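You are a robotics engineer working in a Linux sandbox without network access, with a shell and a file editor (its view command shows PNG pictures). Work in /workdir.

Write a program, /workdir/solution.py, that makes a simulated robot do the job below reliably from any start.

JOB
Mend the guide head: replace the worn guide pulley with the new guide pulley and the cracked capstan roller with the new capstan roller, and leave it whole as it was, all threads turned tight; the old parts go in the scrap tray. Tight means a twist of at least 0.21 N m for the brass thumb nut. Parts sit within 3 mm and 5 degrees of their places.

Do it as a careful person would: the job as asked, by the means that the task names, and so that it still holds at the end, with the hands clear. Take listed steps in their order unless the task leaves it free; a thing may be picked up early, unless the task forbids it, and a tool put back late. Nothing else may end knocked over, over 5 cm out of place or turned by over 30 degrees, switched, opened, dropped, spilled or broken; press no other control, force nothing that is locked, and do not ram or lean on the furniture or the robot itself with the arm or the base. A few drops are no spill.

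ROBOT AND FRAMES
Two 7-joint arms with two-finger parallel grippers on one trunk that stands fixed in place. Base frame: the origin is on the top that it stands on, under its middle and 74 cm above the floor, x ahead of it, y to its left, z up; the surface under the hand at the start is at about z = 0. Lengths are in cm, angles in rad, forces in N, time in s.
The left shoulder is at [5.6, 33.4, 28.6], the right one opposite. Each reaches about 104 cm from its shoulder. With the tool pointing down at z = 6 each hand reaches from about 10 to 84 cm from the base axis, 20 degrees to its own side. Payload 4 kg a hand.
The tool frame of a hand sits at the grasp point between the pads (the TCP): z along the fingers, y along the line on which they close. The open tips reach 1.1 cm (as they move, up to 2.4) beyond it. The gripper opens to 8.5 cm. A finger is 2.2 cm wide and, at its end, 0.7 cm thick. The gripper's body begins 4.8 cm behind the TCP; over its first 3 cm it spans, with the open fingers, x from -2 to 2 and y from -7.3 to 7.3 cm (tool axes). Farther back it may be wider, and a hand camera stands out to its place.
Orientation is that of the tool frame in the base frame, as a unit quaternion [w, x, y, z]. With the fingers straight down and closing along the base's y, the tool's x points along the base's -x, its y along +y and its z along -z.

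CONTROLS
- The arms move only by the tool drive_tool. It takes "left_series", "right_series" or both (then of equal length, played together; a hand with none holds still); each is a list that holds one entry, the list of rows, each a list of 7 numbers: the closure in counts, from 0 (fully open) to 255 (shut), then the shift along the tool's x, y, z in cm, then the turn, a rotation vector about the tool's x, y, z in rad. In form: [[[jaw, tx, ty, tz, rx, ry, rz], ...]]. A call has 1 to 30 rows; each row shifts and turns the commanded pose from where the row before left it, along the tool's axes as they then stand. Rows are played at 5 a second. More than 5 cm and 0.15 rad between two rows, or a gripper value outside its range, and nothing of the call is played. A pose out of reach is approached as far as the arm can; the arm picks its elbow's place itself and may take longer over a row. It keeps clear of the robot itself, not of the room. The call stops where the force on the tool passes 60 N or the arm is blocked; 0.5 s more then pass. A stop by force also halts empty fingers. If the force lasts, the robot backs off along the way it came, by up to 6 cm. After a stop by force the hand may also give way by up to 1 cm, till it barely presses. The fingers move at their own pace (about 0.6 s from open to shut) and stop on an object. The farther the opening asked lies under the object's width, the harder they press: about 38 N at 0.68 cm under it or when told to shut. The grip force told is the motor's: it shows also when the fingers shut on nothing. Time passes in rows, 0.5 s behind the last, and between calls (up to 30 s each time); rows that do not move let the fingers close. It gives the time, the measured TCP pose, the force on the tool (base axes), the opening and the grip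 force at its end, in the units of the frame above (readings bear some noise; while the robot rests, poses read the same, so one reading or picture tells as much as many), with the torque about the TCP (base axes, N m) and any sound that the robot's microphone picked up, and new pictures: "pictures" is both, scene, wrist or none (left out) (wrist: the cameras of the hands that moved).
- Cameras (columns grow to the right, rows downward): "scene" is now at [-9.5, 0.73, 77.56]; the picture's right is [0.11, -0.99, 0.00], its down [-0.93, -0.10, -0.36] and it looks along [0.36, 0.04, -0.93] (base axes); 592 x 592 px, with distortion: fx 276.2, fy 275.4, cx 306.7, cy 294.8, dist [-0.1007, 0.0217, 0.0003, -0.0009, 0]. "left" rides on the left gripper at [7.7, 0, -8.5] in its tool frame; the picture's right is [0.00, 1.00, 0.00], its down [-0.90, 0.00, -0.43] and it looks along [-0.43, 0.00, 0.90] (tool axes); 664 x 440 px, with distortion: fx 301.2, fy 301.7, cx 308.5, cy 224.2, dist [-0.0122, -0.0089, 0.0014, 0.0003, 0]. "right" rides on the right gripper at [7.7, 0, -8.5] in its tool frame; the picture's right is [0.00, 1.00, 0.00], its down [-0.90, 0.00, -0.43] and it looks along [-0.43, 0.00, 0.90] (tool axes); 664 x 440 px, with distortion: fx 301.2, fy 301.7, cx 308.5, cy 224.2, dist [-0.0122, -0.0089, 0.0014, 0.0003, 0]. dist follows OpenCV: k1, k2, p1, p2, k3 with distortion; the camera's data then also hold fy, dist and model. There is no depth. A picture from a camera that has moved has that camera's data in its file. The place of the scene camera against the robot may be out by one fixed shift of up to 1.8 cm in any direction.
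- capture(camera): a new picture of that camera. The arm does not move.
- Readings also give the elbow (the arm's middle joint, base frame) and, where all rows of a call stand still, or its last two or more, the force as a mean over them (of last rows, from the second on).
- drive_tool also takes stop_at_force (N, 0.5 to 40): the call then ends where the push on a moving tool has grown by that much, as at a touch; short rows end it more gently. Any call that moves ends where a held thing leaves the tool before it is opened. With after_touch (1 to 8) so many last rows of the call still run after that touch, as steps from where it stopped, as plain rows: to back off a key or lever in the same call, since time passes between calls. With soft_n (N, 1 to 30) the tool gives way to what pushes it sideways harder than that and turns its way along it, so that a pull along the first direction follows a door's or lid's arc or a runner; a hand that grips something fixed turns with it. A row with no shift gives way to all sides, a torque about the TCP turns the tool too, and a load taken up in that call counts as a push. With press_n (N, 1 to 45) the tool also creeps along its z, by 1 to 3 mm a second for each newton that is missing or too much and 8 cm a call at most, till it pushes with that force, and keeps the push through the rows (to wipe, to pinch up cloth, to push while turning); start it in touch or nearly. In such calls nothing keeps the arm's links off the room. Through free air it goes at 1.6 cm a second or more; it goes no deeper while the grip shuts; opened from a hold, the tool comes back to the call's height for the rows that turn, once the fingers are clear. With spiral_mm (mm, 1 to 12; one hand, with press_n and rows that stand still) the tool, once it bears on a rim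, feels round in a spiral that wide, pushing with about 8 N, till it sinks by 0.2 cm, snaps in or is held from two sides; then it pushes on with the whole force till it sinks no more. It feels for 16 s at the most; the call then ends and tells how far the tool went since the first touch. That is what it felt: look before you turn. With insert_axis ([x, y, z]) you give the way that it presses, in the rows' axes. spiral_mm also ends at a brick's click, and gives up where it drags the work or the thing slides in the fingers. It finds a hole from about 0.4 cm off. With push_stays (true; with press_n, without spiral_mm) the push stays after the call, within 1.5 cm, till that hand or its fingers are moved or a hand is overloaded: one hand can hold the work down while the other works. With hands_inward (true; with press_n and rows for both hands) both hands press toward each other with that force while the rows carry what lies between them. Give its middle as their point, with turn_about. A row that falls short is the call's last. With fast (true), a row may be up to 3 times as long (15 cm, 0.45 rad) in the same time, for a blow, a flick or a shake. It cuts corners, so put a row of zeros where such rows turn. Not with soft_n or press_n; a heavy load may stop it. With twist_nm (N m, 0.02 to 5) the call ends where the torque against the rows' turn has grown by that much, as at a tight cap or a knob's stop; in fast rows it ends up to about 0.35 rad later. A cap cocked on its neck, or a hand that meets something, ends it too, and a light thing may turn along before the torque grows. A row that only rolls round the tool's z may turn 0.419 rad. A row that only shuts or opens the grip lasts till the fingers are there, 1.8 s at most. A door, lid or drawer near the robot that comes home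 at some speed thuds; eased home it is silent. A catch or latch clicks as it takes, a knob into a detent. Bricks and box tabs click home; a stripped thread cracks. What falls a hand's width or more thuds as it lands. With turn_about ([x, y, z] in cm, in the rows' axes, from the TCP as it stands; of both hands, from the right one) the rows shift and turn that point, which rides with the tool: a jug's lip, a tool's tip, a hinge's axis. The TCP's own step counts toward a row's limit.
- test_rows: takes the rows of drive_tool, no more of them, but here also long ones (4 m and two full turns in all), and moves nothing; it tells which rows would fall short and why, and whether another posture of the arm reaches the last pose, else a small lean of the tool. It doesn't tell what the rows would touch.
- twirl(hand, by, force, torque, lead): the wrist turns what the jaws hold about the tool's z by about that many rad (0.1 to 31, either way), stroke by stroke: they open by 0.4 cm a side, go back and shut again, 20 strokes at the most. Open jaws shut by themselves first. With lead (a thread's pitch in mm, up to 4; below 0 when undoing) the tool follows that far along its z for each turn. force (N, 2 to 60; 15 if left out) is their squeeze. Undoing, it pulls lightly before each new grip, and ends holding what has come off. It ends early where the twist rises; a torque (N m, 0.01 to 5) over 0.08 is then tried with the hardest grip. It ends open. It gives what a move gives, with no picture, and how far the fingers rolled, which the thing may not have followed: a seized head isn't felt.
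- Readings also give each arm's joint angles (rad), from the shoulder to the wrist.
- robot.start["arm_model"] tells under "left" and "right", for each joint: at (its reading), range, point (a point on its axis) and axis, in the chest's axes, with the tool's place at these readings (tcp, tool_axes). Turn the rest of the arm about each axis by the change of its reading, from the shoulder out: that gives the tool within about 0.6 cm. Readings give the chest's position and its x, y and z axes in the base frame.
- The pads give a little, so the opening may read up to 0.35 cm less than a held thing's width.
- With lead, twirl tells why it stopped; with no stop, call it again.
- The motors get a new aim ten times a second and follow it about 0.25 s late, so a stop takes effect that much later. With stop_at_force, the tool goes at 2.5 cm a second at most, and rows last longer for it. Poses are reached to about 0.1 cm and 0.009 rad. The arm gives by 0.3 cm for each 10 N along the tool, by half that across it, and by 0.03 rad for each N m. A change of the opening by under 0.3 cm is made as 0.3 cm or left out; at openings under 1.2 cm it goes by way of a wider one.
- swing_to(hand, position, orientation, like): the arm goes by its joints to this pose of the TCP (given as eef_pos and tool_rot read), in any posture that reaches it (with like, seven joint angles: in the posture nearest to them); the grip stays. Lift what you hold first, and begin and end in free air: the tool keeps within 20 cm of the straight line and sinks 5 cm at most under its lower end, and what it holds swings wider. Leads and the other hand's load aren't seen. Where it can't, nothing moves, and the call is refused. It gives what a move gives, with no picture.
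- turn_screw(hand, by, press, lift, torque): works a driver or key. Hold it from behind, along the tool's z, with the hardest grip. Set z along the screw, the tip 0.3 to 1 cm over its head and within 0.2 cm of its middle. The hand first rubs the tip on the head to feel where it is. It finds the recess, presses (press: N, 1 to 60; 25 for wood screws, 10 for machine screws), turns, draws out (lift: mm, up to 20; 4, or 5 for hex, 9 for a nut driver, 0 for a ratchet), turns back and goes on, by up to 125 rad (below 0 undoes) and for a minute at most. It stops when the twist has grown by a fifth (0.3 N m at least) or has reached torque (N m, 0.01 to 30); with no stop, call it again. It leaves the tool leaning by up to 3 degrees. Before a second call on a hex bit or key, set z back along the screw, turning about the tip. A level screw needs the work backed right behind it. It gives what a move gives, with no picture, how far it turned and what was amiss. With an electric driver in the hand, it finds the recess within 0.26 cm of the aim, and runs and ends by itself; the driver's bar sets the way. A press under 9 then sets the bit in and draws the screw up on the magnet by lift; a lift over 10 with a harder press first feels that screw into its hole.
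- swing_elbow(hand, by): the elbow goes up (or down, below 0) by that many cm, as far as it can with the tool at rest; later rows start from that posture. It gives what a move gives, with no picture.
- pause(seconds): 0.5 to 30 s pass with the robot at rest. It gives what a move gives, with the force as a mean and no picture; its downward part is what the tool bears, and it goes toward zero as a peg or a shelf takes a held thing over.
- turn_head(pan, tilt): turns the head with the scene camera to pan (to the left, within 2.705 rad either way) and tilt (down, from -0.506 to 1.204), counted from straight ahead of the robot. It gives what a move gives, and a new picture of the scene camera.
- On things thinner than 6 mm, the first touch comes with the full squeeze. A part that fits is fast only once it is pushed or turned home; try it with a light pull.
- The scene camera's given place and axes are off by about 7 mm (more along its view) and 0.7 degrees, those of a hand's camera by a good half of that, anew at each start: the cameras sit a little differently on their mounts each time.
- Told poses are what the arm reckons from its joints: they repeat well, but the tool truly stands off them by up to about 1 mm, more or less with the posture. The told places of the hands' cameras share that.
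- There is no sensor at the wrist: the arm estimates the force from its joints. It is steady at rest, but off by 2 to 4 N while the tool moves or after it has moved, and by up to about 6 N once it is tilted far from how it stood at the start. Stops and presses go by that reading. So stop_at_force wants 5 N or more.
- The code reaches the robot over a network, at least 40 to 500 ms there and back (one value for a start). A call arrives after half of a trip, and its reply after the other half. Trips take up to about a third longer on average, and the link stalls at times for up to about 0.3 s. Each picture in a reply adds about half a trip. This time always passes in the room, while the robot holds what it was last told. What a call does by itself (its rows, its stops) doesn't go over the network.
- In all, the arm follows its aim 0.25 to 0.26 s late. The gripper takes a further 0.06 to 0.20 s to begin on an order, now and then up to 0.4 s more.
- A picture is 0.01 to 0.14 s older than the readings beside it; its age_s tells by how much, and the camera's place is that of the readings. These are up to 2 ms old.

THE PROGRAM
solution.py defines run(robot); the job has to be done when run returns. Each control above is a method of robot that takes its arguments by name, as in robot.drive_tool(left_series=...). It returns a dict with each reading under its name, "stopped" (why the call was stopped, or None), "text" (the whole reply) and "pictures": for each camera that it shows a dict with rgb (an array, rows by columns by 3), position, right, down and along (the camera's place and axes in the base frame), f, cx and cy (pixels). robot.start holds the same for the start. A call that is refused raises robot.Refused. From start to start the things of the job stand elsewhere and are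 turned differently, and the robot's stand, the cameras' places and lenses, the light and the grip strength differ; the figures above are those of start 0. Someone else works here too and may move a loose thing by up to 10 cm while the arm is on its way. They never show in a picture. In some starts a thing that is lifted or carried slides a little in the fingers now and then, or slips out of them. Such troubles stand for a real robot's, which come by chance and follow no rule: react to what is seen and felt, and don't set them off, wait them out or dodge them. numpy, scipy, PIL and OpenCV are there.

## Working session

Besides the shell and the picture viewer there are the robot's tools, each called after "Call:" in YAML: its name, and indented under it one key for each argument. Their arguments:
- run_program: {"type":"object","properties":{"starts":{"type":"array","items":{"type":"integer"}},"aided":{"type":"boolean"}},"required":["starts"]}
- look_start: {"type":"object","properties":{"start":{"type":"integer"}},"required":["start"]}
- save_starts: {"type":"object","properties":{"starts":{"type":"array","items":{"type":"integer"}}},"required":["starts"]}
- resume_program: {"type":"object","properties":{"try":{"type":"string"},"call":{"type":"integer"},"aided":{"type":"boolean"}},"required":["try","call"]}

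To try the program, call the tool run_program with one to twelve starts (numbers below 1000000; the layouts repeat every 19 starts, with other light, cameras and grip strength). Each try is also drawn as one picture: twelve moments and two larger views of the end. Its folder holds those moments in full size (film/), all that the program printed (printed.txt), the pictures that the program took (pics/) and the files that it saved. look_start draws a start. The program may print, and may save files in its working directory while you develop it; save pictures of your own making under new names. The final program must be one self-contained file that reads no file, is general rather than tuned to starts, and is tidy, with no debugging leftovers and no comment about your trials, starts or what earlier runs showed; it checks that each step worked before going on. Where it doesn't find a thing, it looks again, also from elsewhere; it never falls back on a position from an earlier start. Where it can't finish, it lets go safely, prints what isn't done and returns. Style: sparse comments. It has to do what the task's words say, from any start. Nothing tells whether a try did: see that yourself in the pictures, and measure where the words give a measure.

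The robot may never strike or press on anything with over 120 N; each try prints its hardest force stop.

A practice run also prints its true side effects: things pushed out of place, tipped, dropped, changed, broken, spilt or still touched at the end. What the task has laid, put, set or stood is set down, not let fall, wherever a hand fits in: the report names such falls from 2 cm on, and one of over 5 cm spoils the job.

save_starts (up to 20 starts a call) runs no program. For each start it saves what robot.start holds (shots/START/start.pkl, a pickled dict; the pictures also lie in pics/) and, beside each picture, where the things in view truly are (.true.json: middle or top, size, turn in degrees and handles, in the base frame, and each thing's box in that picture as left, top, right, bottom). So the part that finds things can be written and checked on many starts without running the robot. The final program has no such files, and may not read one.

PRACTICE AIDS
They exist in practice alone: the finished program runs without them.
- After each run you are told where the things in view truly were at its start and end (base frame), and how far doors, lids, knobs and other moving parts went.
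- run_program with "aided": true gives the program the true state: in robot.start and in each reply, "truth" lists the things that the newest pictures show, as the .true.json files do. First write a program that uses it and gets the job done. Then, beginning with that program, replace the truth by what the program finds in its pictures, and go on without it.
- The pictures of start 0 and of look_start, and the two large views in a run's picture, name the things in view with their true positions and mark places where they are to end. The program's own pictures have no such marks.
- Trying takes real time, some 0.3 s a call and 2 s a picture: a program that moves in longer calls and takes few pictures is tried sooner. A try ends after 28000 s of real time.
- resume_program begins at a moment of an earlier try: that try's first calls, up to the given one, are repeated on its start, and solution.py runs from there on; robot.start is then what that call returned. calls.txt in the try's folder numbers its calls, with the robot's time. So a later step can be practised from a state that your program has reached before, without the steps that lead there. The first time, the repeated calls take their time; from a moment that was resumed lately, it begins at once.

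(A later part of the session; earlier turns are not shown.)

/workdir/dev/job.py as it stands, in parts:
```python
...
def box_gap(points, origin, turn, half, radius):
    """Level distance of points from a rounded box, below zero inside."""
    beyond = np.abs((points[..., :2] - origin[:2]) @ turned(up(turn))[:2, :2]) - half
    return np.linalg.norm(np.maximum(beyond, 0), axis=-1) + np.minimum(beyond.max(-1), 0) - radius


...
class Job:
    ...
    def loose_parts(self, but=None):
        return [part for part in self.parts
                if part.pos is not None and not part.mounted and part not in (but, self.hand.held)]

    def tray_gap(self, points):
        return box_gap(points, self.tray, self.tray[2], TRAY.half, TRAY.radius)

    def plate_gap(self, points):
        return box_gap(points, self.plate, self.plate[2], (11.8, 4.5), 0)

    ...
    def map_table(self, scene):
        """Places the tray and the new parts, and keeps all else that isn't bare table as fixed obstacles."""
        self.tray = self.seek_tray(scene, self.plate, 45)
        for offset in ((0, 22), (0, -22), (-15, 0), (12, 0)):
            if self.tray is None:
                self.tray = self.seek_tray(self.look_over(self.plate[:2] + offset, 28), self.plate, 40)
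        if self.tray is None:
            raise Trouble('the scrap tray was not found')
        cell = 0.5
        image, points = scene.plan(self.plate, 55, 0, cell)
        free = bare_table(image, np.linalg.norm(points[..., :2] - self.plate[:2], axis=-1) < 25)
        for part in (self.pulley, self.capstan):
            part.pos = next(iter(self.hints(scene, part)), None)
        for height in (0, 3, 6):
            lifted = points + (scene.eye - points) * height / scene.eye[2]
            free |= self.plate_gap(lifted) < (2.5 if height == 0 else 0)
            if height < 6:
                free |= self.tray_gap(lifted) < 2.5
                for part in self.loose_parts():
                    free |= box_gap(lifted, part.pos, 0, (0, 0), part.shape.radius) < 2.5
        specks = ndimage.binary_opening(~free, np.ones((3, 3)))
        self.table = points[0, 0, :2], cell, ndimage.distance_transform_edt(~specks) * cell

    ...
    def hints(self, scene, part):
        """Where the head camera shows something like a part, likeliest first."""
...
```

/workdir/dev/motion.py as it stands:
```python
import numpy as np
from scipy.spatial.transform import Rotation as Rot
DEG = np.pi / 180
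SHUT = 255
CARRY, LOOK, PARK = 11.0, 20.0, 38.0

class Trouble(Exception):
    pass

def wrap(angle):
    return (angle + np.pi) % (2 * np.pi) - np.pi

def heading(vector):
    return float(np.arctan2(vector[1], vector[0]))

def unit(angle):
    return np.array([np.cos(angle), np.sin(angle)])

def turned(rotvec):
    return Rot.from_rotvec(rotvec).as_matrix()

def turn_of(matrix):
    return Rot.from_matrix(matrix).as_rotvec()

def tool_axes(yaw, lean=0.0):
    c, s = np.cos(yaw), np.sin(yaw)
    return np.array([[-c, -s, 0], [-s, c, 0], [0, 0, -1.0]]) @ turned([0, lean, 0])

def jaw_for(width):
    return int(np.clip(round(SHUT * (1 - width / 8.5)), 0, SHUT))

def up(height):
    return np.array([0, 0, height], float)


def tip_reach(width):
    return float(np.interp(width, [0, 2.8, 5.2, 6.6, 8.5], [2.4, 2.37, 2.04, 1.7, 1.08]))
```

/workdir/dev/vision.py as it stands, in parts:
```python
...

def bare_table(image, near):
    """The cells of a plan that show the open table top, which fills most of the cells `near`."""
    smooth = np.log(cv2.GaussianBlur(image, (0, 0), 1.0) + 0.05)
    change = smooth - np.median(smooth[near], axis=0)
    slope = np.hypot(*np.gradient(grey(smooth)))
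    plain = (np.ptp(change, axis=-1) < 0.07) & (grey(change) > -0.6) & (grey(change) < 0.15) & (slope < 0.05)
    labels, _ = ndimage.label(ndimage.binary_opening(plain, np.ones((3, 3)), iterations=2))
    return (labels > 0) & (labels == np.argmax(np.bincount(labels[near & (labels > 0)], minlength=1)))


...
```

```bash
        """Where the head camera shows something like a part, likeliest first."""
        shape = part.shape
        if shape is BAR:
            return [origin for origin, _, _ in sight(scene, BAR, self.plate, 35, 0)]
        image, points = scene.plan(self.plate, 48, shape.height, 0.3)
        lit = np.maximum(grey(image), 0.85)
        tone = np.minimum(lit, 1.2) - warmth(image) if part.colour == 'white' else np.minimum(brassiness(image), 0.4)
        radii, levels = ((1.4, 2.6), (1, 0)) if shape is NUT else ((1.1, shape.radius, shape.radius + 1.3), (None, 1, 0))
        found = []
        for point, score in peaks(scene, likeness(tone, radii, levels, 0.3), points, 0.45, 60):
            colour = colour_name(scene.colours(point + ring(0.5 if shape is NUT else 1.7, 0)[0]))
            around = np.log(scene.colours(point + ring(shape.radius + 2.0, 0)[0]) + 0.05)
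            on_table = np.mean((np.ptp(around, axis=1) < 0.1) & (grey(around) < 0.17))
            if colour == part.colour and not self.belongs_to_other(point, part, 2.5):
                found.append((score + on_table - 0.004 * np.linalg.norm(point[:2] - self.plate[:2]), point))
        return [np.append(point[:2], 0) for _, point in sorted(found, key=lambda entry: -entry[0])[:4]]

    def belongs_to_other(self, point, part, within=1.5):
        others = [other for other in self.parts if other is not part and other.shape is not BAR
                  and other.colour == part.colour and (other.mounted or other in self.loose_parts())]
        return any(np.linalg.norm(self.place_of(other)[:2] - point[:2]) < within for other in others)

    def spot(self, view, part, centre, reach):
        """Looks for a loose part near a point, and notes its pose if it is there."""
        shape, found = part.shape, []
        for origin, axes, colour in sight(view, shape, centre, reach, self.floor_at(centre)):
            expected = part.pos is not None and np.linalg.norm(origin[:2] - part.pos[:2]) < 1.0
            if not (colour == part.colour or expected) or self.belongs_to_other(origin, part):
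                continue
            floor = self.floor_at(origin)
            origin += (view.eye - origin - up(shape.height)) * (floor - origin[2]) / (view.eye - origin - up(shape.height))[2]
            if axes[:, 0] @ part.axes[:, 0] < 0:
                axes = axes * [-1, -1, 1]
            origin, axes, agreement = fit_outline(view, origin, axes, shape, (0.6, 0.6, 0, 0, 0, 0.05 * (shape is BAR)))
            if agreement > 0.5:
                found.append((agreement - 0.02 * np.linalg.norm(origin[:2] - centre[:2]), origin, axes))
        if found:
            _, part.pos, part.axes = max(found, key=lambda entry: entry[0])
        return bool(found)

    def find(self, part):
        """Looks where a loose part was last seen, then where the head camera suggests, then all over."""
        def places():
            if part.pos is not None:
                yield part.pos, LOOK, None
                yield part.pos, 26, -1.5 * np.sign(self.hand.wrist)
            self.hand.park()
            for point in self.hints(self.overview(), part):
                yield point, LOOK, None
            for x, y in ((-12, 0), (-12, 20), (5, 20), (5, 0), (5, -22), (-12, -22)):
                yield self.plate[:2] + (x, y), 28, None

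        for point, height, wrist in places():
            if self.spot(self.look_over(point, height, wrist), part, point, 14):
                return
        raise Trouble('it was not found')

    def measure_plate(self, part):
        """Takes the plate's pose anew from the screws nearest to a part's seat."""
        ends = (1, -1) if abs(part.seat[0]) < 1 else (np.sign(part.seat[0]),)
        for height in (22, 26, None):
            seen = [self.end_view(end)[1] for end in ends]
            if min(map(len, seen)) >= 2:
                pose, _, miss = fit_plate(sum(seen, []), self.plate, self.hand.fix)
                if miss < 1.0:
                    self.plate = pose
                    return
            if height:
                pose = seek_plate(self.look_over(self.plate, height), self.plate, 12)
                self.plate = self.plate if pose is None else pose
        raise Trouble('the plate could not be measured')

    def inspect(self):
        """Measures how the held part sits in the fingers."""
        hand = self.hand
        view, shape = hand.look(), hand.held.shape
        offset, axes = hand.hold
        spread = (0.4, 0.06, 0.25, 0.02, 0.1, 0.02 * (shape is BAR))
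        best = None
        for slide in ((0, 0, 0), (0.5, 0, 0), (-0.5, 0, 0), (0, 0, 0.6), (1, 0, 0), (-1, 0, 0), (0, 0, 1.2)):
            fit = fit_outline(view, hand.pos + hand.rot @ (offset + slide), hand.rot @ axes, shape, spread, hand.rot)
            if best is None or fit[2] > best[2] + 0.03:
                best = fit
            if best[2] > 0.85:
                break
        if best[2] > 0.5:
            hand.hold = hand.rot.T @ (best[0] - hand.pos), hand.rot.T @ best[1]
        return best[2] > 0.5

    def check_seated(self, part):
        hand, seat = self.hand, self.seat_of(part)
        hand.jaw = 0
        hand.travel(np.append(seat[:2], CARRY + 2), hand.attitude()[0])
        origin, _, agreement = fit_outline(hand.look(), seat, turned(up(self.plate[2])), part.shape,
                                           (0.3, 0.3, 0, 0, 0, 0.02 * (part.shape is BAR)))
        return agreement > 0.35 and np.linalg.norm(origin - seat) < 0.3

    # ---- Taking and setting down

    def grip(self, part, origin, axes):
        hand = self.hand
        hand.set_jaws(SHUT)
        if abs(hand.width - part.shape.width) > 0.3:
            raise Trouble('the fingers did not close on it')
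        offset = hand.rot.T @ (origin - hand.pos) * [1, 0, 1]
        hand.held, hand.hold = part, (offset, hand.rot.T @ axes)

    def release(self):
        hand, part = self.hand, self.hand.held
        offset, axes = hand.hold
        part.pos = hand.pos + hand.rot @ offset
        part.axes = turned(up(heading(hand.rot @ axes[:, 0])))
        hand.held = None
        hand.set_jaws(jaw_for(part.shape.width + 1.2))
        hand.rise()

    def choose_grip(self, part):
        """The hand, yaw and lean that reach a loose part with the most room round the fingers."""
        shape, options = part.shape, []
        balls = hand_balls(shape.width + 2)
        first = heading(part.axes[:, 0]) if shape is BAR else self.plate[2]
        for hand, lean, turn in itertools.product(self.hands, (0, -15, 15, -30, 30, -40, 40),
                                                  (0, 180) if shape is BAR else range(-180, 180, 15)):
            yaw = first + turn * DEG
            rot = tool_axes(yaw, lean * DEG)
            point = grasp_point(shape, part.pos, rot)
            if 24.3 < hand.radius(point - 31 * rot[:, 2]) < 70 and abs(hand.wrist_for(point, yaw)) < 2.5:
                room = self.clearance(point + balls[:, :3] @ rot.T, balls[:, 3], but=part)
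                cost = 0.04 * abs(lean) + 0.002 * abs(turn) + 2.5 * (hand is not self.worker) \
                    + 2 * max(1.0 - room, 0) + 0.2 * max(2.5 - room, 0)
                options.append((cost, hand, yaw, lean * DEG))
        for hand in dict.fromkeys(option[1] for option in sorted(options, key=lambda option: option[0])):
            self.use(hand)
            for _, _, yaw, lean in sorted((o for o in options if o[1] is hand), key=lambda option: option[0])[:12]:
                rot = tool_axes(yaw, lean)
                point = grasp_point(shape, part.pos, rot)
                route = hand.route(point - 7 * rot[:, 2], yaw, lean)
                if hand.reaches(route + hand.line(point, start=route[-1])):
                    return hand, yaw - first, lean
        raise Trouble('no hand reaches it')

    def pick_up(self, part):
        shape = part.shape
        self.find(part)
        hand, turn, lean = self.choose_grip(part)
        hand.jaw = jaw_for(shape.width + 2)

        def grasp():
            yaw = turn + (heading(part.axes[:, 0]) if shape is BAR else self.plate[2])
            return grasp_point(shape, part.pos, tool_axes(yaw, lean)), tool_axes(yaw, lean), yaw

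        def look_again(allowed):
            before = part.pos
            if not self.spot(hand.look(), part, before, 3) or np.linalg.norm(part.pos - before) > allowed:
                raise Trouble('it has been moved')

        point, rot, yaw = grasp()
        hand.travel(point - 7 * rot[:, 2], yaw, lean)
        look_again(1.5)
        point, rot, yaw = grasp()
        hand.shift(point - (shape.height + 0.8) * rot[:, 2], rot)
        look_again(0.5)
        point, rot, yaw = grasp()
        hand.trim()
        if hand.feel(point, 0.4, 8):
            raise Trouble('the fingers met something on the way down')
        look_again(0.4)
        self.grip(part, part.pos, part.axes)
        hand.rise()

    def lift_off(self, part, lean=0.0):
        """Takes a roller or the bar off the guide head."""
        hand = self.use(self.worker)
        hand.jaw = jaw_for(part.shape.width + 1.8)
        self.measure_plate(part)
        seat, rot = self.seat_of(part), tool_axes(self.plate[2], lean)
        self.descend_to(grasp_point(part.shape, seat, rot), self.plate[2], lean, part.shape.height + 0.8)
        self.grip(part, seat, turned(up(self.plate[2])))
        top = hand.aim + up((STUD_TOP if part is self.bar else PIN_TOP) - seat[2] + 0.4)
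        part.mounted = False
        if hand.feel(top, 0.4, 10) and hand.feel(top, 0.3, 12):
            hand.feel(np.append(hand.aim[:2], grasp_point(part.shape, seat, rot)[2]))
            self.release()
            part.mounted = True
            raise Trouble('it does not come off')
        hand.rise()

    def descend_to(self, point, yaw, lean, clear):
        hand = self.hand
        hand.travel(point + up(clear + 0.8), yaw, lean)
        hand.shift(point + up(clear), tool_axes(yaw, lean))
        hand.trim()
        if hand.feel(point, 0.4, 8) and hand.feel(point, 0.3, 8):
            raise Trouble('the fingers met something on the way down')

    def best_spot(self, part, near):
        """A free place on the table for a part, and the hand's yaw there."""
        shape, best = part.shape, []
        steps = np.arange(-33, 33.1, 1.5)
        spots = np.stack(np.broadcast_arrays(self.plate[0] + steps[:, None], self.plate[1] + steps, 0.0), -1).reshape(-1, 3)
        spots = spots[(np.abs(self.worker.radius(spots) - 47) < 17) & (self.tray_gap(spots) > 0) & (spots[:, 0] > 9)
                      & np.all([hand.radius(spots) > 20 for hand in self.hands], axis=0)]
        body = [(x, 0, shape.grip - 0.5, shape.radius) for x in np.linspace(-1, 1, 9) * shape.half[0]]
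        balls = np.vstack([hand_balls(shape.width + 2), body])
        lean = self.hand.attitude()[1] if self.hand.held else 0.0
        for turn in range(-90, 91, 30):
            yaw = self.plate[2] + turn * DEG
            rot = tool_axes(yaw, lean)
            points = spots + up(shape.grip)
            room = self.clearance(points[:, None] + balls[:, :3] @ rot.T, balls[:, 3], but=part)
            cost = 0.04 * np.linalg.norm(spots[:, :2] - near[:2], axis=1) + 0.01 * abs(turn) \
                + 2 * np.maximum(1.5 - room, 0) + 0.4 * np.maximum(4 - room, 0)
            cost += 10 * (np.abs(self.hand.radius(points - 31 * rot[:, 2]) - 46) > 20)
            cost += [10 * (abs(self.hand.wrist_for(spot, yaw)) > 2.2) for spot in spots]
            best.append((cost.min(), spots[np.argmin(cost)], yaw))
        return min(best, key=lambda entry: entry[0])[1:]

    def clear_spot(self, part):
        """The best place for a part that a look from above shows to be empty still."""
        for _ in range(4):
            spot, yaw = self.best_spot(part, self.place_of(part))
            image, points = self.look_over(spot, LOOK + 2, self.hand.wrist_for(spot, yaw)).plan(spot, 14, 0, 0.4)
            inside = box_gap(points, spot, yaw, part.shape.half, part.shape.radius) < 1.0
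            taken = inside & ~bare_table(image, inside)
            if taken.sum() < 12:
                break
            self.clutter.append(points[taken].mean(0)[:2])
        return spot, yaw

    def set_down(self, spot, yaw):
        """Lowers the held part till it rests at a spot, lets go, and looks that it lies there."""
        hand, part = self.hand, self.hand.held
        lean = hand.attitude()[1]
        rot = tool_axes(yaw, lean)
        hand.travel(np.append((spot - rot @ hand.hold[0])[:2], CARRY), yaw, lean)
        self.inspect()
        offset, axes = hand.hold
        slant = np.abs((rot @ axes)[2])
        hang = part.shape.half[0] * slant[0] + part.shape.radius * np.hypot(*slant[:2])
        tips = tip_reach(part.shape.width) * np.cos(lean) + 1.1 * abs(np.sin(lean))
        rest = spot - rot @ offset + up(hang)
        rest[2] = max(rest[2], spot[2] + tips)
        hand.trim()
        if hand.feel(rest + up(1.0), 0.5, 8) and hand.feel(rest + up(1.0), 0.2) and hand.pos[2] > rest[2] + 1.2:
            self.clutter.append(spot[:2])
            raise Trouble('something lies where it was to go')
        hand.feel(rest - up(0.2))
        self.release()
        part.pos[2] = spot[2]
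        hand.jaw = 0
        hand.rise(CARRY + (6 if part is self.bar else 1))
        if not self.spot(hand.look(), part, part.pos, 3):
            self.find(part)

    def regrip(self, part):
        self.set_down(*self.best_spot(part, self.hand.pos))
        self.pick_up(part)

    def take(self, part, lean=0.0):
        if self.hand.held is part:
            return
        if not part.mounted:
            self.pick_up(part)
        elif part.shape is NUT:
            self.unscrew(part)
        else:
            self.lift_off(part, lean)

    def sits_well(self):
        hand = self.hand
        if hand is not self.worker or not self.inspect():
            return False
        shape, (offset, axes) = hand.held.shape, hand.hold
        slack, slant = (0.3, 4 * DEG) if shape is NUT else (1.0, 6 * DEG)
        return abs(offset[0]) < slack and abs(offset[2] - shape.grip) < 0.6 and tilt_of(axes) < slant

    def bring_to_seat(self, part):
        """Ends with a part held squarely in the working hand, over a plate that was just measured."""
        self.take(part)
        for _ in range(4):
            if self.hand is self.worker and abs(self.hand.attitude()[1]) < 8 * DEG:
                self.measure_plate(part)
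                if self.sits_well():
                    return
            self.regrip(part)
        raise Trouble('it does not sit squarely in the fingers')

    def hover(self, part, height, yaw):
        """Brings the held part's foot, level, to just over a height on its seat's axis. Gives the TCP's
        height over the foot."""
        hand = self.hand
        offset, axes = hand.hold
        rot = tool_axes(yaw)
        if part.shape is not NUT:
            rot = turned(np.cross(rot @ axes[:, 2], up(1))) @ rot
        if part.shape is BAR:
            rot = turned(up(wrap(2 * (self.plate[2] - heading(rot @ axes[:, 0]))) / 2)) @ rot
        point = np.append(self.seat_of(part)[:2], height) - rot @ offset
        hand.travel(point + up(2.0), yaw)
        for above in (1.3, 0.8, 0.4):
            hand.shift(point + up(above), rot)
        return point[2] - height

    # ---- The thumb nuts

    def rewind(self, point, yaw_sign):
        """Opens the jaws round a nut and rolls the wrist back for the next stroke."""
        hand = self.hand
        hand.held = None
        hand.jaw = jaw_for(NUT.width + 1.1)
        back = hand.sense * (-yaw_sign * hand.sense * STROKE / 2 - hand.wrist)
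        if hand.drive(hand.still() + hand.roll(back)):
            raise Trouble('the wrist was stopped')
        hand.trim(0.7)
        hand.follow(hand.line(point, tool_axes(hand.attitude()[0])))

    def is_caught(self):
        """A light pull on the held nut: tells whether the thread holds it."""
        hand = self.hand
        hand.drive(hand.still(3))
        start, before = hand.aim.copy(), hand.force[2]
        caught = hand.feel(start + up(0.6), 0.1)
        hand.drive(hand.still(3))
        self.log('pull', caught, hand.force[2] - before, hand.pos[2] - start[2])
        caught = caught or hand.force[2] - before < -5
        if caught:
            hand.follow(hand.line(np.append(hand.aim[:2], start[2])))
        return caught

    def unscrew(self, nut):
        hand = self.use(self.worker)
        hand.jaw = jaw_for(NUT.width + 1.8)
        self.measure_plate(nut)
        seat = self.seat_of(nut)
        self.descend_to(seat + up(NUT.grip), hand.yaw_for(seat, -hand.sense * STROKE / 2), 0.0, 2.3)
        turned_by = 0.0
        for _ in range(14):
            hand.jaw = SHUT
            if hand.drive(hand.still() + hand.roll(STROKE, STROKE * LEAD)) or abs(hand.width - NUT.width) > 0.3:
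                raise Trouble('the fingers lost the nut')
            turned_by += STROKE
            self.log('undo', turned_by / 2 / np.pi, hand.pos - seat, hand.width, hand.force, hand.wrist)
            if turned_by * LEAD > THREAD_TOP - NUT_SEAT + 0.04:
                hand.held, hand.hold = nut, (up(NUT.grip), hand.rot.T)
                nut.mounted = False
                if not self.is_caught():
                    return hand.rise()
                nut.mounted = True
            self.rewind(seat + up(NUT.grip + min(turned_by * LEAD, THREAD_TOP - NUT_SEAT)), 1)
        raise Trouble('it does not come off its stud')

    def start_thread(self, nut):
        """Sets the nut on its stud and turns it till the thread holds it."""
        self.bring_to_seat(nut)
        hand, seat = self.hand, self.seat_of(nut)
        height = self.hover(nut, STUD_TOP, hand.yaw_for(seat, hand.sense * STROKE / 2))
        touched = hand.feel(np.append(hand.aim[:2], THREAD_TOP + height - 0.5), 0.12)
        self.log('touch', touched, hand.pos[2] - height, hand.pos + hand.rot @ hand.hold[0] - seat)
        hand.drive(hand.roll(-STROKE, 0, hand.pos + hand.rot @ hand.hold[0]), press_n=5)
        self.log('first', hand.pos[2] - height, hand.reply['stopped'])
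        if not self.is_caught():
            raise Trouble('the thread did not catch')
        hand.held, nut.mounted = None, True

    def tighten(self, nut):
        hand, seat = self.hand, self.seat_of(nut)
        turned_by, snug = STROKE, 0
        for _ in range(18):
            foot = max(THREAD_TOP - turned_by * LEAD, NUT_SEAT)
            self.rewind(np.append(seat[:2], foot + NUT.grip), -1)
            hand.drive(hand.still(3))
            start, slack = hand.wrist, hand.moment[2]
            hand.jaw = SHUT
            if snug:
                hand.drive(hand.still() + hand.roll(-35 * DEG, per_row=0.1) + hand.still(5))
                twist = hand.moment[2] - slack
                self.log('snug', twist, hand.moment, hand.width, hand.reply['text'][-100:])
                snug = snug + 1 if twist > 0.2 else 0
                if snug > 2:
                    hand.set_jaws(jaw_for(NUT.width + 1.4))
                    return hand.rise()
            else:
                sink = min(STROKE * LEAD, foot - NUT_SEAT)
                stopped = hand.drive(hand.still() + hand.roll(-STROKE, -sink), twist_nm=TIGHT)
                snug = int(bool(stopped) or turned_by * LEAD > THREAD_TOP - NUT_SEAT + 0.03)
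            turned_by += abs(hand.wrist - start)
            self.log('turn', turned_by / 2 / np.pi, hand.pos - seat, hand.width, hand.force, hand.moment[2] - slack, hand.reply['stopped'])
            if abs(hand.width - NUT.width) > 0.3:
                raise Trouble('the fingers lost the nut')
        raise Trouble('it does not come tight')

    # ---- The steps of the job

    def set_aside(self, part):
        spot = self.best_spot(part, self.hand.pos) if self.hand.held else self.clear_spot(part)
        self.take(part)
        self.set_down(*spot)

    def plan_scrap(self, part):
        """A free place in the tray, with the yaw and the least lean that reach it."""
        hand = self.hand
        spots = placed(self.tray, [(x, y, TRAY_FLOOR) for x in (-2.7, 2.7) for y in (-2.2, 2.2)])
        others = [other.pos for other in self.loose_parts(but=part) if self.tray_gap(other.pos) < 0]
        spot = max(spots, key=lambda spot: min((np.linalg.norm(spot - pos) for pos in others), default=-hand.radius(spot)))
        yaw = min((self.tray[2] + turn for turn in (-np.pi / 2, np.pi / 2)), key=lambda yaw: abs(hand.wrist_for(spot, yaw)))
        for lean in np.array([0, 12, -12, 22, -22, 30, -30]) * DEG:
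            rot = tool_axes(yaw, lean)
            point = grasp_point(part.shape, spot, rot)
            if 26 < hand.radius(point - 31 * rot[:, 2]) < 69 and hand.reaches(hand.route(point, yaw, lean)):
                return spot, yaw, lean
        raise Trouble('the tray is out of reach')

    def locate_tray(self):
        for height in (LOOK + 2, 28):
            pose = self.seek_tray(self.look_over(self.tray, height), self.tray, 24)
            if pose is not None:
                self.tray = pose
                return
        raise Trouble('the scrap tray was not found')

    def scrap(self, part):
        if not self.hand.held:
            self.use(self.worker)
            self.locate_tray()
        self.take(part, self.plan_scrap(part)[2])
        spot, yaw, lean = self.plan_scrap(part)
        self.hand.travel(np.append(spot[:2], CARRY), yaw, lean)
        self.set_down(spot, yaw)
        if self.tray_gap(part.pos) > -part.shape.radius + 0.3:
            raise Trouble('it does not lie in the tray')

    def mount(self, part):
        """Slides a roller onto its pin, or the bar onto the studs."""
        self.bring_to_seat(part)
        hand, seat = self.hand, self.seat_of(part)
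        mouth = STUD_TOP if part is self.bar else PIN_TOP
        height = self.hover(part, mouth, self.plate[2])
        self.log('hover', hand.pos + hand.rot @ hand.hold[0] - seat)

        def push(force):
            hand.feel(np.append(hand.aim[:2], seat[2] + height - 0.3), force=force)
            self.log('push', hand.pos[2] - height - seat[2], hand.force, hand.reply['stopped'])
            return hand.pos[2] - height - seat[2]

        left = push(6)
        if left > mouth - seat[2] - 0.4 and part is not self.bar:
            hand.drive(hand.still(3), press_n=8, spiral_mm=4)
            left = hand.pos[2] - height - seat[2]
        if 0.25 < left < mouth - seat[2] - 0.4:
            push(12)
        self.inspect()
        offset, axes = hand.hold
        self.log('seated', hand.pos + hand.rot @ offset - seat, tilt_of(hand.rot @ axes) / DEG)
        if (hand.pos + hand.rot @ offset)[2] > seat[2] + 0.35 or tilt_of(hand.rot @ axes) > (2 if part is self.bar else 5) * DEG:
            raise Trouble('it did not go home')
        self.release()
        part.mounted = self.check_seated(part)
        if not part.mounted:
            raise Trouble('it is not seen on its seat')

    def screw_on(self, nut):
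        if not nut.mounted:
            self.start_thread(nut)
        self.tighten(nut)
        if not self.check_seated(nut):
            raise Trouble('it is not seen on its seat')

    def recover(self):
        """Brings the hand up, with its part if it still has it."""
        hand, part = self.hand, self.hand.held
        if part and hand.width < part.shape.width - 0.9:
            part.pos, hand.held = np.append(hand.pos[:2], 0), None
        if not hand.held:
            hand.set_jaws(min(hand.jaw, jaw_for(hand.width + 1.2)))
        hand.rise()

    def persist(self, step, *parts, tries=6):
        for attempt in range(tries):
            try:
                if attempt:
                    self.recover()
                return step(*parts)
            except (Trouble, self.robot.Refused) as trouble:
                print(f'{step.__name__} {" ".join(part.name for part in parts)}: {trouble}')
        raise Trouble('it kept going wrong')

    def log(self, *what):
        pass

    def steps(self):
        return [('find the guide head, the tray and the new parts', self.survey),
                *[('take off a thumb nut', self.set_aside, nut) for nut in self.nuts],
                ('take off the bridge bar', self.set_aside, self.bar),
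                ('scrap the worn guide pulley', self.scrap, self.worn),
                ('scrap the cracked capstan roller', self.scrap, self.cracked),
                ('fit the new capstan roller', self.mount, self.capstan),
                ('fit the new guide pulley', self.mount, self.pulley),
                ('refit the bridge bar', self.mount, self.bar),
                *[('screw a thumb nut tight', self.screw_on, nut) for nut in self.nuts]]

    def withdraw(self):
        self.recover()
        if self.hand.held:
            self.set_down(*self.best_spot(self.hand.held, self.hand.pos))
        self.hand.park()

    def run(self):
        todo = self.steps()
        try:
            while todo:
                self.log('STEP', todo[0][0])
                self.persist(*todo[0][1:])
                todo.pop(0)
        except Trouble:
            print('Not done: ' + '; '.join(step[0] for step in todo))
        try:
            self.persist(self.withdraw, tries=3)
        except Trouble:
            print('The hand could not be withdrawn.')
        if not todo:
            print('The guide head is mended.')


def run(robot):
    Job(robot).run()
E
cat > dev/debug.py <<'E'
# ---- development hooks
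import pickle as _pk, traceback as _tb, time as _time
np.set_printoptions(precision=2, suppress=True, linewidth=220)
_F = open('log.txt', 'w'); _REC = []
_TRUE = {'new guide pulley': 'guide pulley', 'sound guide pulley': 'guide pulley', 'new capstan roller': 'capstan roller'}
def _w(*a):
    _F.write(' '.join(f'{x:.2f}' if isinstance(x, (float, np.floating)) else str(x) for x in a) + '\n'); _F.flush()
class _Robot:
    def __init__(s, r): s.r = r; s.start = r.start; s.Refused = r.Refused; s.n = 0; s.t = 0; s.truth = r.start.get('truth') or []
    def __getattr__(s, name):
        def call(**kw):
            s.n += 1
            out = getattr(s.r, name)(**kw)
            s.t = out.get('t', s.t); s.truth = out.get('truth') or s.truth
            extra = [l for l in out['text'].split('\n') if l and not l.startswith(('t:', 'left', 'right', 'chest', 'head'))]
            if name == 'drive_tool' and extra and not (('stop_at_force' in kw or 'twist_nm' in kw) and len(extra) == 1 and 'touch' in extra[0]): _w('   #', s.n, s.t, ' | '.join(extra)[:260])
            return out
        return call
class _Job(Job):
    def log(s, *a): _w(f'[{s.robot.n} {s.robot.t:.0f}s]', *a)
    def true(s, part, near):
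        c = [t for t in s.robot.truth if t['name'] == _TRUE.get(part.name, part.name) and 'centre' in t]
        if not c: return ''
        t = min(c, key=lambda t: np.linalg.norm(np.array(t['centre']) - near - up(part.shape.height / 2)))
        return f"err {near + up(part.shape.height / 2) - t['centre']} tilt {t['tilt']}"
    def rec(s, what, part, **kw):
        h = s.hand
        _REC.append(dict(what=what, name=part and part.name, n=s.robot.n, side=h.side, pos=h.pos, rot=h.rot, fix=h.fix, width=h.width, hold=h.hold, plate=s.plate, tray=s.tray, truth=s.robot.truth, **kw))
        _pk.dump(_REC, open('rec.pkl', 'wb'))
    def spot(s, view, part, centre, reach):
        ok = Job.spot(s, view, part, centre, reach)
        s.log('spot', part.name, ok, 'from z', s.hand.pos[2], *([part.pos, 'q', _Q[-1], s.true(part, part.pos)] if ok else [centre])); s.rec('spot', part, centre=centre, reach=reach, ok=ok, found=part.pos, axes=part.axes); return ok
    def inspect(s):
        before = s.hand.hold; ok = Job.inspect(s); h = s.hand; o, a = h.hold
        s.log('inspect', ok, o, 'tilt', a[:2, 2] / DEG, 'q', _Q[-1], 'w', h.width, s.true(h.held, h.pos + h.rot @ o)); s.rec('inspect', h.held, before=before); return ok
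    def measure_plate(s, part):
        b = s.plate.copy(); Job.measure_plate(s, part); s.log('plate', s.plate[:2], s.plate[2] / DEG, 'seat moved', (s.seat_of(part) - placed(b, part.seat))[:2])
    def survey(s):
        Job.survey(s); s.log('survey', s.plate, s.tray, s.worker.fix[:3], s.worker.fix[3:] / DEG, 'worn', s.seat_of(s.worn), s.pulley.pos, s.capstan.pos); _pk.dump(s.table, open('table.pkl', 'wb'))
    def choose_grip(s, part):
        r = Job.choose_grip(s, part); s.log('grip', r[0].side, r[1] / DEG, r[2] / DEG); return r
    def set_down(s, spot, yaw):
        s.log('set_down', spot, yaw / DEG, 'lean', s.hand.attitude()[1] / DEG, s.clutter); Job.set_down(s, spot, yaw)
    def check_seated(s, part):
        ok = Job.check_seated(s, part); s.log('check', part.name, ok, 'q', _Q[-1], s.true(part, s.seat_of(part))); s.rec('check', part); return ok
    def recover(s):
        s.log('RECOVER', _tb.format_exc(limit=0).strip() if False else _LAST[-1:]); Job.recover(s)
_Q = [0]; _LAST = []
_fit = fit_outline
def fit_outline(*a, **k):
    r = _fit(*a, **k); _Q.append(r[2]); return r
_print = print
def print(*a): _LAST.append(' '.join(map(str, a))); _w('PRINT', *a); _print(*a)
def run(robot):
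    _Job(_Robot(robot)).run()
E
cat > dev/build.py <<'E'
import re,sys
names=['motion','vision','hand','job']
body=[]
for n in names:
    lines=[l for l in open(f'/workdir/dev/{n}.py').read().split('\n') if not re.match(r'(import|from) ',l)]
    body.append('\n'.join(lines).strip())
head='''import itertools
from collections import namedtuple

import cv2
import numpy as np
from scipy import ndimage
from scipy.optimize import least_squares
from scipy.spatial.transform import Rotation as Rot

'''
text=head+'\n\n\n'.join(body)+'\n'
if 'debug' in sys.argv: text+='\n\n'+open('/workdir/dev/debug.py').read()
for extra in sys.argv[1:]:
    if extra.endswith('.py'): text+='\n\n'+open(extra).read()
open('/workdir/solution.py','w').write(text)
compile(text,'solution.py','exec')
E
python3 dev/build.py debug; cat > /tmp/c.py <<'E'
import sys; sys.path.insert(0,'/workdir/dev')
from data import *
from job import *
import time
FIX=pickle.load(open('/tmp/fix.pkl','rb')); T=[]
class R: start=pickle.load(open('/workdir/shots/0/start.pkl','rb'))
for s in S15:
    fix,pose=FIX[s]; L=run15(s); J=Job(R); t0=time.time()
    scene=View(load(L[0][1]),np.zeros(6)); image,points=scene.plan((30,0),45,4.6,.25)
    xy,turn=sorted(patches(blueness(image) > 0.2, points, (14, 26), (1.3, 4.5)),key=lambda b:np.linalg.norm(b[0]-(25,0)))[0]
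    J.plate=seek_plate(View(load(L[1][1]),np.zeros(6)),np.append(xy,-np.pi/2),6); e=J.plate[:2]-pose[:2]
    J.scene_fix=np.append(scene.told[1].T @ np.append(J.plate[:2] - xy, 0), np.zeros(3))
    J.map_table(scene.adjust(J.scene_fix))
    tp=[t['centre'][:2] for n in('guide pulley','capstan roller') for t in thing(L[0][0][1],n) if t['centre'][2]<2]
    print(s,e,J.tray[:2]-pose[:2],J.pulley.pos[:2]-tp[0],J.capstan.pos[:2]-tp[1],[len(J.hints(scene,p)) for p in (J.pulley,J.capstan)],round(time.time()-t0,1))
    im,pts=scene.plan(J.plate,55,0,0.5); m=J.table[2]>0
    o=np.clip(im*150,0,255); o[~m]=o[~m]*0.6+np.array([100,0,100])
    for p in (J.nuts[0],J.nuts[1],J.bar):
        spot,yaw=J.best_spot(p,J.place_of(p)); p.pos=spot; p.axes=turned(up(yaw)); p.mounted=False
        o[box_gap(pts,spot,yaw,p.shape.half,p.shape.radius)<0]=(0,255,255)
    T.append(cv2.resize(o.astype(np.uint8)[::-1,::-1,::-1],None,fx=1.7,fy=1.7))
sheet(T,4)
E
python3 /tmp/c.py
```

```text
20 [-0.297 -0.144] [ 0.41 23.71] [-0.387 -0.364] [-0.669 -0.252] [4, 4] 0.4
23 [-0.532  0.167] [ 0.021 25.149] [-0.394  0.887] [-0.72   1.056] [4, 4] 0.3
25 [-0.517 -0.224] [-0.134 23.939] [-0.592 -0.436] [-0.238 -0.588] [4, 4] 0.3
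28 [-0.039  0.001] [ 0.742 24.819] [0.221 0.186] [-0.319  0.437] [4, 4] 0.3
33 [0.112 0.628] [ 1.033 25.17 ] [0.618 0.611] [-0.036  0.513] [4, 4] 0.4
37 [ 0.404 -0.129] [ 1.129 24.086] [0.516 0.149] [0.665 0.263] [4, 4] 0.3
32 [0.186 0.331] [ 0.828 24.477] [0.272 0.007] [0.128 0.061] [4, 4] 0.3
26 [-0.238  0.247] [ 0.659 24.544] [ 0.203 -0.087] [-0.274  0.006] [4, 4] 0.3
```

View /tmp/m.png

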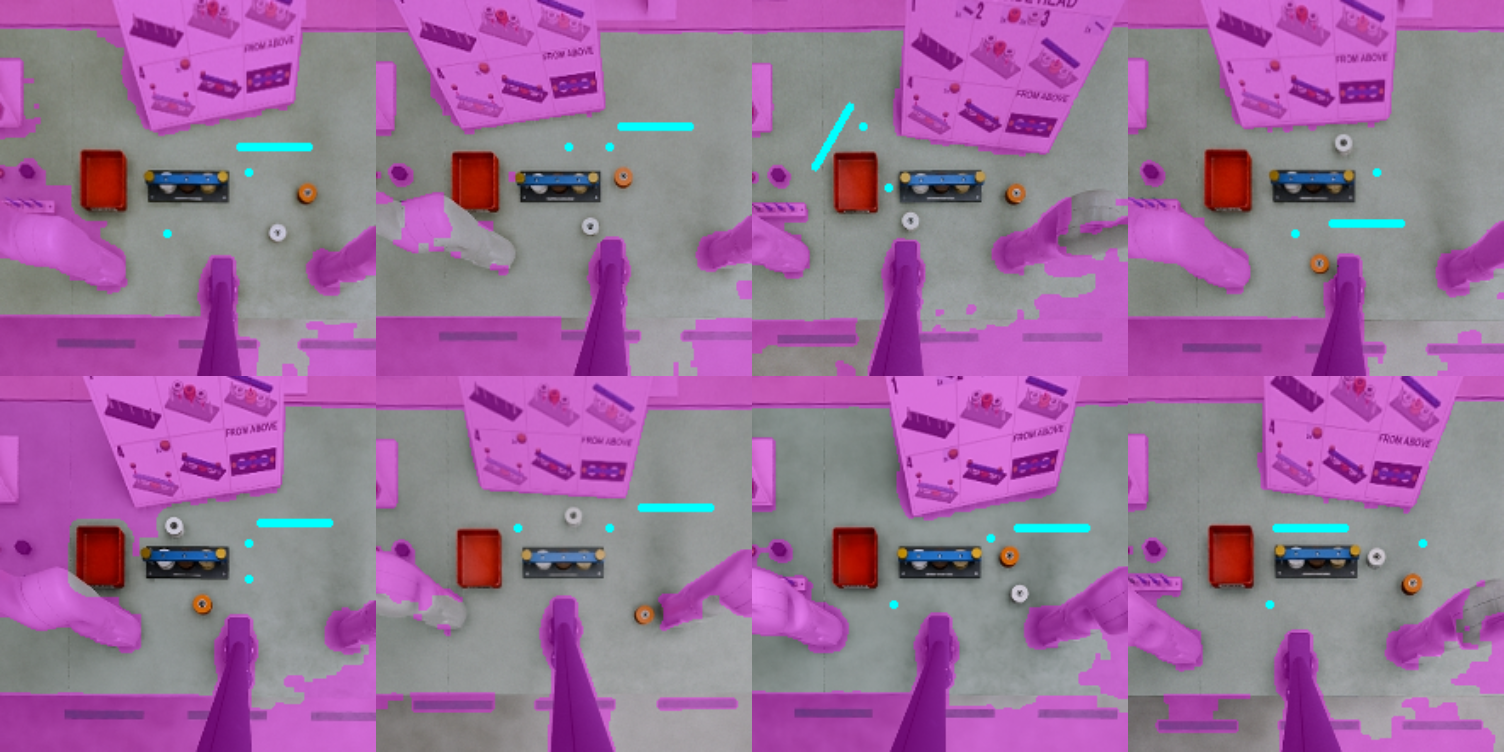

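```bash
cd /workdir; python3 - <<'E'
s=open('dev/vision.py').read()
s=s.replace('''def bare_table(image, near):
    """The cells of a plan that show the open table top, which fills most of the cells `near`."""''','''def bare_table(image, near, known=False):
    """The cells of a plan that show known things or the open table top, which fills most of the cells `near`."""''')
s=s.replace("ndimage.binary_opening(plain, np.ones((3, 3)), iterations=2)","ndimage.binary_opening(plain | known, np.ones((3, 3)), iterations=2)")
open('dev/vision.py','w').write(s)
s=open('dev/job.py').read()
a=s.index("        free = bare_table(image, np.linalg.norm(points"); b=s.index("        specks = ")
s=s[:a]+'''        for part in (self.pulley, self.capstan):
            part.pos = next(iter(self.hints(scene, part)), None)
        foot, middle, top = (points + (scene.eye - points) * height / scene.eye[2] for height in (0, 3, 6))
        known = (self.plate_gap(top) < 0) | (self.plate_gap(foot) < 2.5)
        for level in (foot, middle):
            known |= self.tray_gap(level) < 2.5
            for part in self.loose_parts():
                known |= box_gap(level, part.pos, 0, (0, 0), part.shape.radius) < 2.5
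        free = bare_table(image, np.linalg.norm(points[..., :2] - self.plate[:2], axis=-1) < 25, known)
'''+s[b:]
s=s.replace("specks = ndimage.binary_opening(~free, np.ones((3, 3)))","blocked = ndimage.binary_opening(~free, np.ones((3, 3)))").replace("distance_transform_edt(~specks)","distance_transform_edt(~blocked)")
open('dev/job.py','w').write(s)
E
python3 dev/build.py debug
```

```text
(no output)
```

Call:
run_program:
  starts: [20,23]
  aided: true

```text
start 20: the program ran to its end; ended at 528 s after 279 calls; force stops 0; side effects: none; picture: runs/017_start20/film.png
truly, at the start (base frame, cm): guide pulley middle [30.5, 15.8, 2.3], turned -90.0 degrees; capstan roller middle [28.2, -24.4, 1.1], turned -176.0 degrees; guide pulley middle [16.7, -15.9, 1.1], turned 55.0 degrees; bridge bar middle [30.5, 10.0, 4.1], turned -90.0 degrees; brass thumb nut middle [30.5, 20.0, 5.3], turned -90.0 degrees; brass thumb nut middle [30.5, 0.0, 5.3], turned -90.0 degrees; worn guide pulley middle [30.5, 4.2, 2.3], turned -90.0 degrees; cracked capstan roller middle [30.5, 10.0, 2.3], turned -90.0 degrees; scrap tray top [31.0, 34.0, 0.4], turned -90.0 degrees; leaflet middle [60.5, 2.3, 13.3], turned -78.0 degrees; guide head plate middle [30.5, 10.0, 2.7], turned -90.0 degrees; clamp knob middle [34.0, 56.5, 1.0], turned 0.0 degrees; scrap tray middle [31.0, 34.0, 1.8], turned -90.0 degrees; unpolished connector middle [24.0, 52.1, 3.6], turned -90.0 degrees; unpolished connector middle [24.0, 55.3, 3.6], turned -90.0 degrees; unpolished connector middle [24.0, 58.5, 3.6], turned -90.0 degrees
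truly, at the end (base frame, cm): guide pulley middle [30.5, 15.5, 2.3], turned -90.0 degrees; capstan roller middle [30.5, 9.7, 2.3], turned -176.0 degrees; guide pulley middle [18.7, -15.2, 2.4], turned 108.0 degrees; bridge bar middle [41.0, -6.7, 0.5], turned -90.0 degrees; brass thumb nut middle [17.0, 16.0, 0.8], turned -14.0 degrees; brass thumb nut middle [26.1, -7.7, 0.8], turned -15.0 degrees; worn guide pulley middle [28.2, 31.9, 1.5], turned -90.0 degrees; cracked capstan roller middle [33.8, 36.3, 1.5], turned -91.0 degrees; scrap tray top [31.0, 34.0, 0.4], turned -90.0 degrees; unpolished connector middle [24.0, 61.7, 3.6], turned -90.0 degrees; unpolished connector middle [24.0, 58.5, 3.6], turned -90.0 degrees; unpolished connector middle [24.0, 64.9, 3.6], turned -90.0 degrees; unpolished connector middle [24.0, 55.3, 3.6], turned -90.0 degrees; unpolished connector middle [24.0, 52.1, 3.6], turned -90.0 degrees; clamp knob middle [34.0, 56.5, 1.0], turned 0.0 degrees; brass collar middle [34.0, 65.5, 0.6], turned 0.0 degrees
mount new guide pulley: it slipped out of the fingers
mount new guide pulley: the arm fell short
mount new guide pulley: the arm fell short
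mount new guide pulley: the arm fell short
mount new guide pulley: the arm fell short
mount new guide pulley: the arm fell short
Not done: fit the new guide pulley; refit the bridge bar; screw a thumb nut tight; screw a thumb nut tight
withdraw : row 16 steps farther than a row can; nothing moved
withdraw : row 16 steps farther than a row can; nothing moved
withdraw : row 16 steps farther than a row can; nothing moved
The hand could not be withdrawn.

start 23: the program ran to its end; ended at 396 s after 164 calls; force stops 0; side effects: none; picture: runs/017_start23/film.png
truly, at the start (base frame, cm): guide pulley middle [25.5, 20.8, 2.3], turned -90.0 degrees; capstan roller middle [27.7, -3.4, 1.1], turned 33.0 degrees; guide pulley middle [13.4, 6.1, 1.1], turned 121.0 degrees; bridge bar middle [25.5, 15.0, 4.1], turned -90.0 degrees; brass thumb nut middle [25.5, 25.0, 5.3], turned -90.0 degrees; brass thumb nut middle [25.5, 5.0, 5.3], turned -90.0 degrees; worn guide pulley middle [25.5, 9.2, 2.3], turned -90.0 degrees; cracked capstan roller middle [25.5, 15.0, 2.3], turned -90.0 degrees; scrap tray top [26.0, 39.0, 0.4], turned -90.0 degrees; guide head plate middle [25.5, 15.0, 2.7], turned -90.0 degrees; leaflet middle [55.0, 24.3, 13.3], turned -82.0 degrees; clamp knob middle [29.0, 61.5, 1.0], turned 0.0 degrees; scrap tray middle [26.0, 39.0, 1.8], turned -90.0 degrees; brass collar middle [29.0, 70.5, 0.6], turned 0.0 degrees; leaflet middle [51.9, 85.0, 13.3], turned -90.0 degrees; unpolished connector middle [19.0, 69.9, 3.6], turned -90.0 degrees
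truly, at the end (base frame, cm): guide pulley middle [25.5, 20.6, 2.3], turned -90.0 degrees; capstan roller middle [27.7, -3.4, 1.1], turned 33.0 degrees; guide pulley middle [13.4, 6.1, 1.1], turned 121.0 degrees; bridge bar middle [25.5, 14.8, 4.1], turned -90.0 degrees; brass thumb nut middle [25.5, 24.8, 5.3], turned -90.0 degrees; brass thumb nut middle [44.3, -21.9, 1.4], turned -104.0 degrees; worn guide pulley middle [25.5, 9.0, 2.3], turned -90.0 degrees; cracked capstan roller middle [25.5, 14.8, 2.3], turned -90.0 degrees; scrap tray top [26.0, 39.0, 0.4], turned -90.0 degrees; guide head plate middle [25.5, 14.8, 2.7], turned -90.0 degrees; scrap tray middle [26.0, 39.0, 1.8], turned -90.0 degrees; clamp knob middle [29.0, 61.5, 1.0], turned 0.0 degrees; brass collar middle [29.0, 70.5, 0.6], turned 0.0 degrees; eight-way polishing jig middle [25.5, 85.0, 5.6], turned -90.0 degrees; leaflet middle [51.9, 85.0, 13.3], turned -90.0 degrees
set_aside brass thumb nut: it slipped out of the fingers
set_aside brass thumb nut: the arm fell short
set_aside brass thumb nut: the arm fell short
set_aside brass thumb nut: the arm fell short
set_aside brass thumb nut: the arm fell short
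set_aside brass thumb nut: the arm fell short
Not done: take off a thumb nut; take off a thumb nut; take off the bridge bar; scrap the worn guide pulley; scrap the cracked capstan roller; fit the new capstan roller; fit the new guide pulley; refit the bridge bar; screw a thumb nut tight; screw a thumb nut tight
withdraw : row 20 steps farther than a row can; nothing moved
withdraw : row 20 steps farther than a row can; nothing moved
withdraw : row 20 steps farther than a row can; nothing moved
The hand could not be withdrawn.
```

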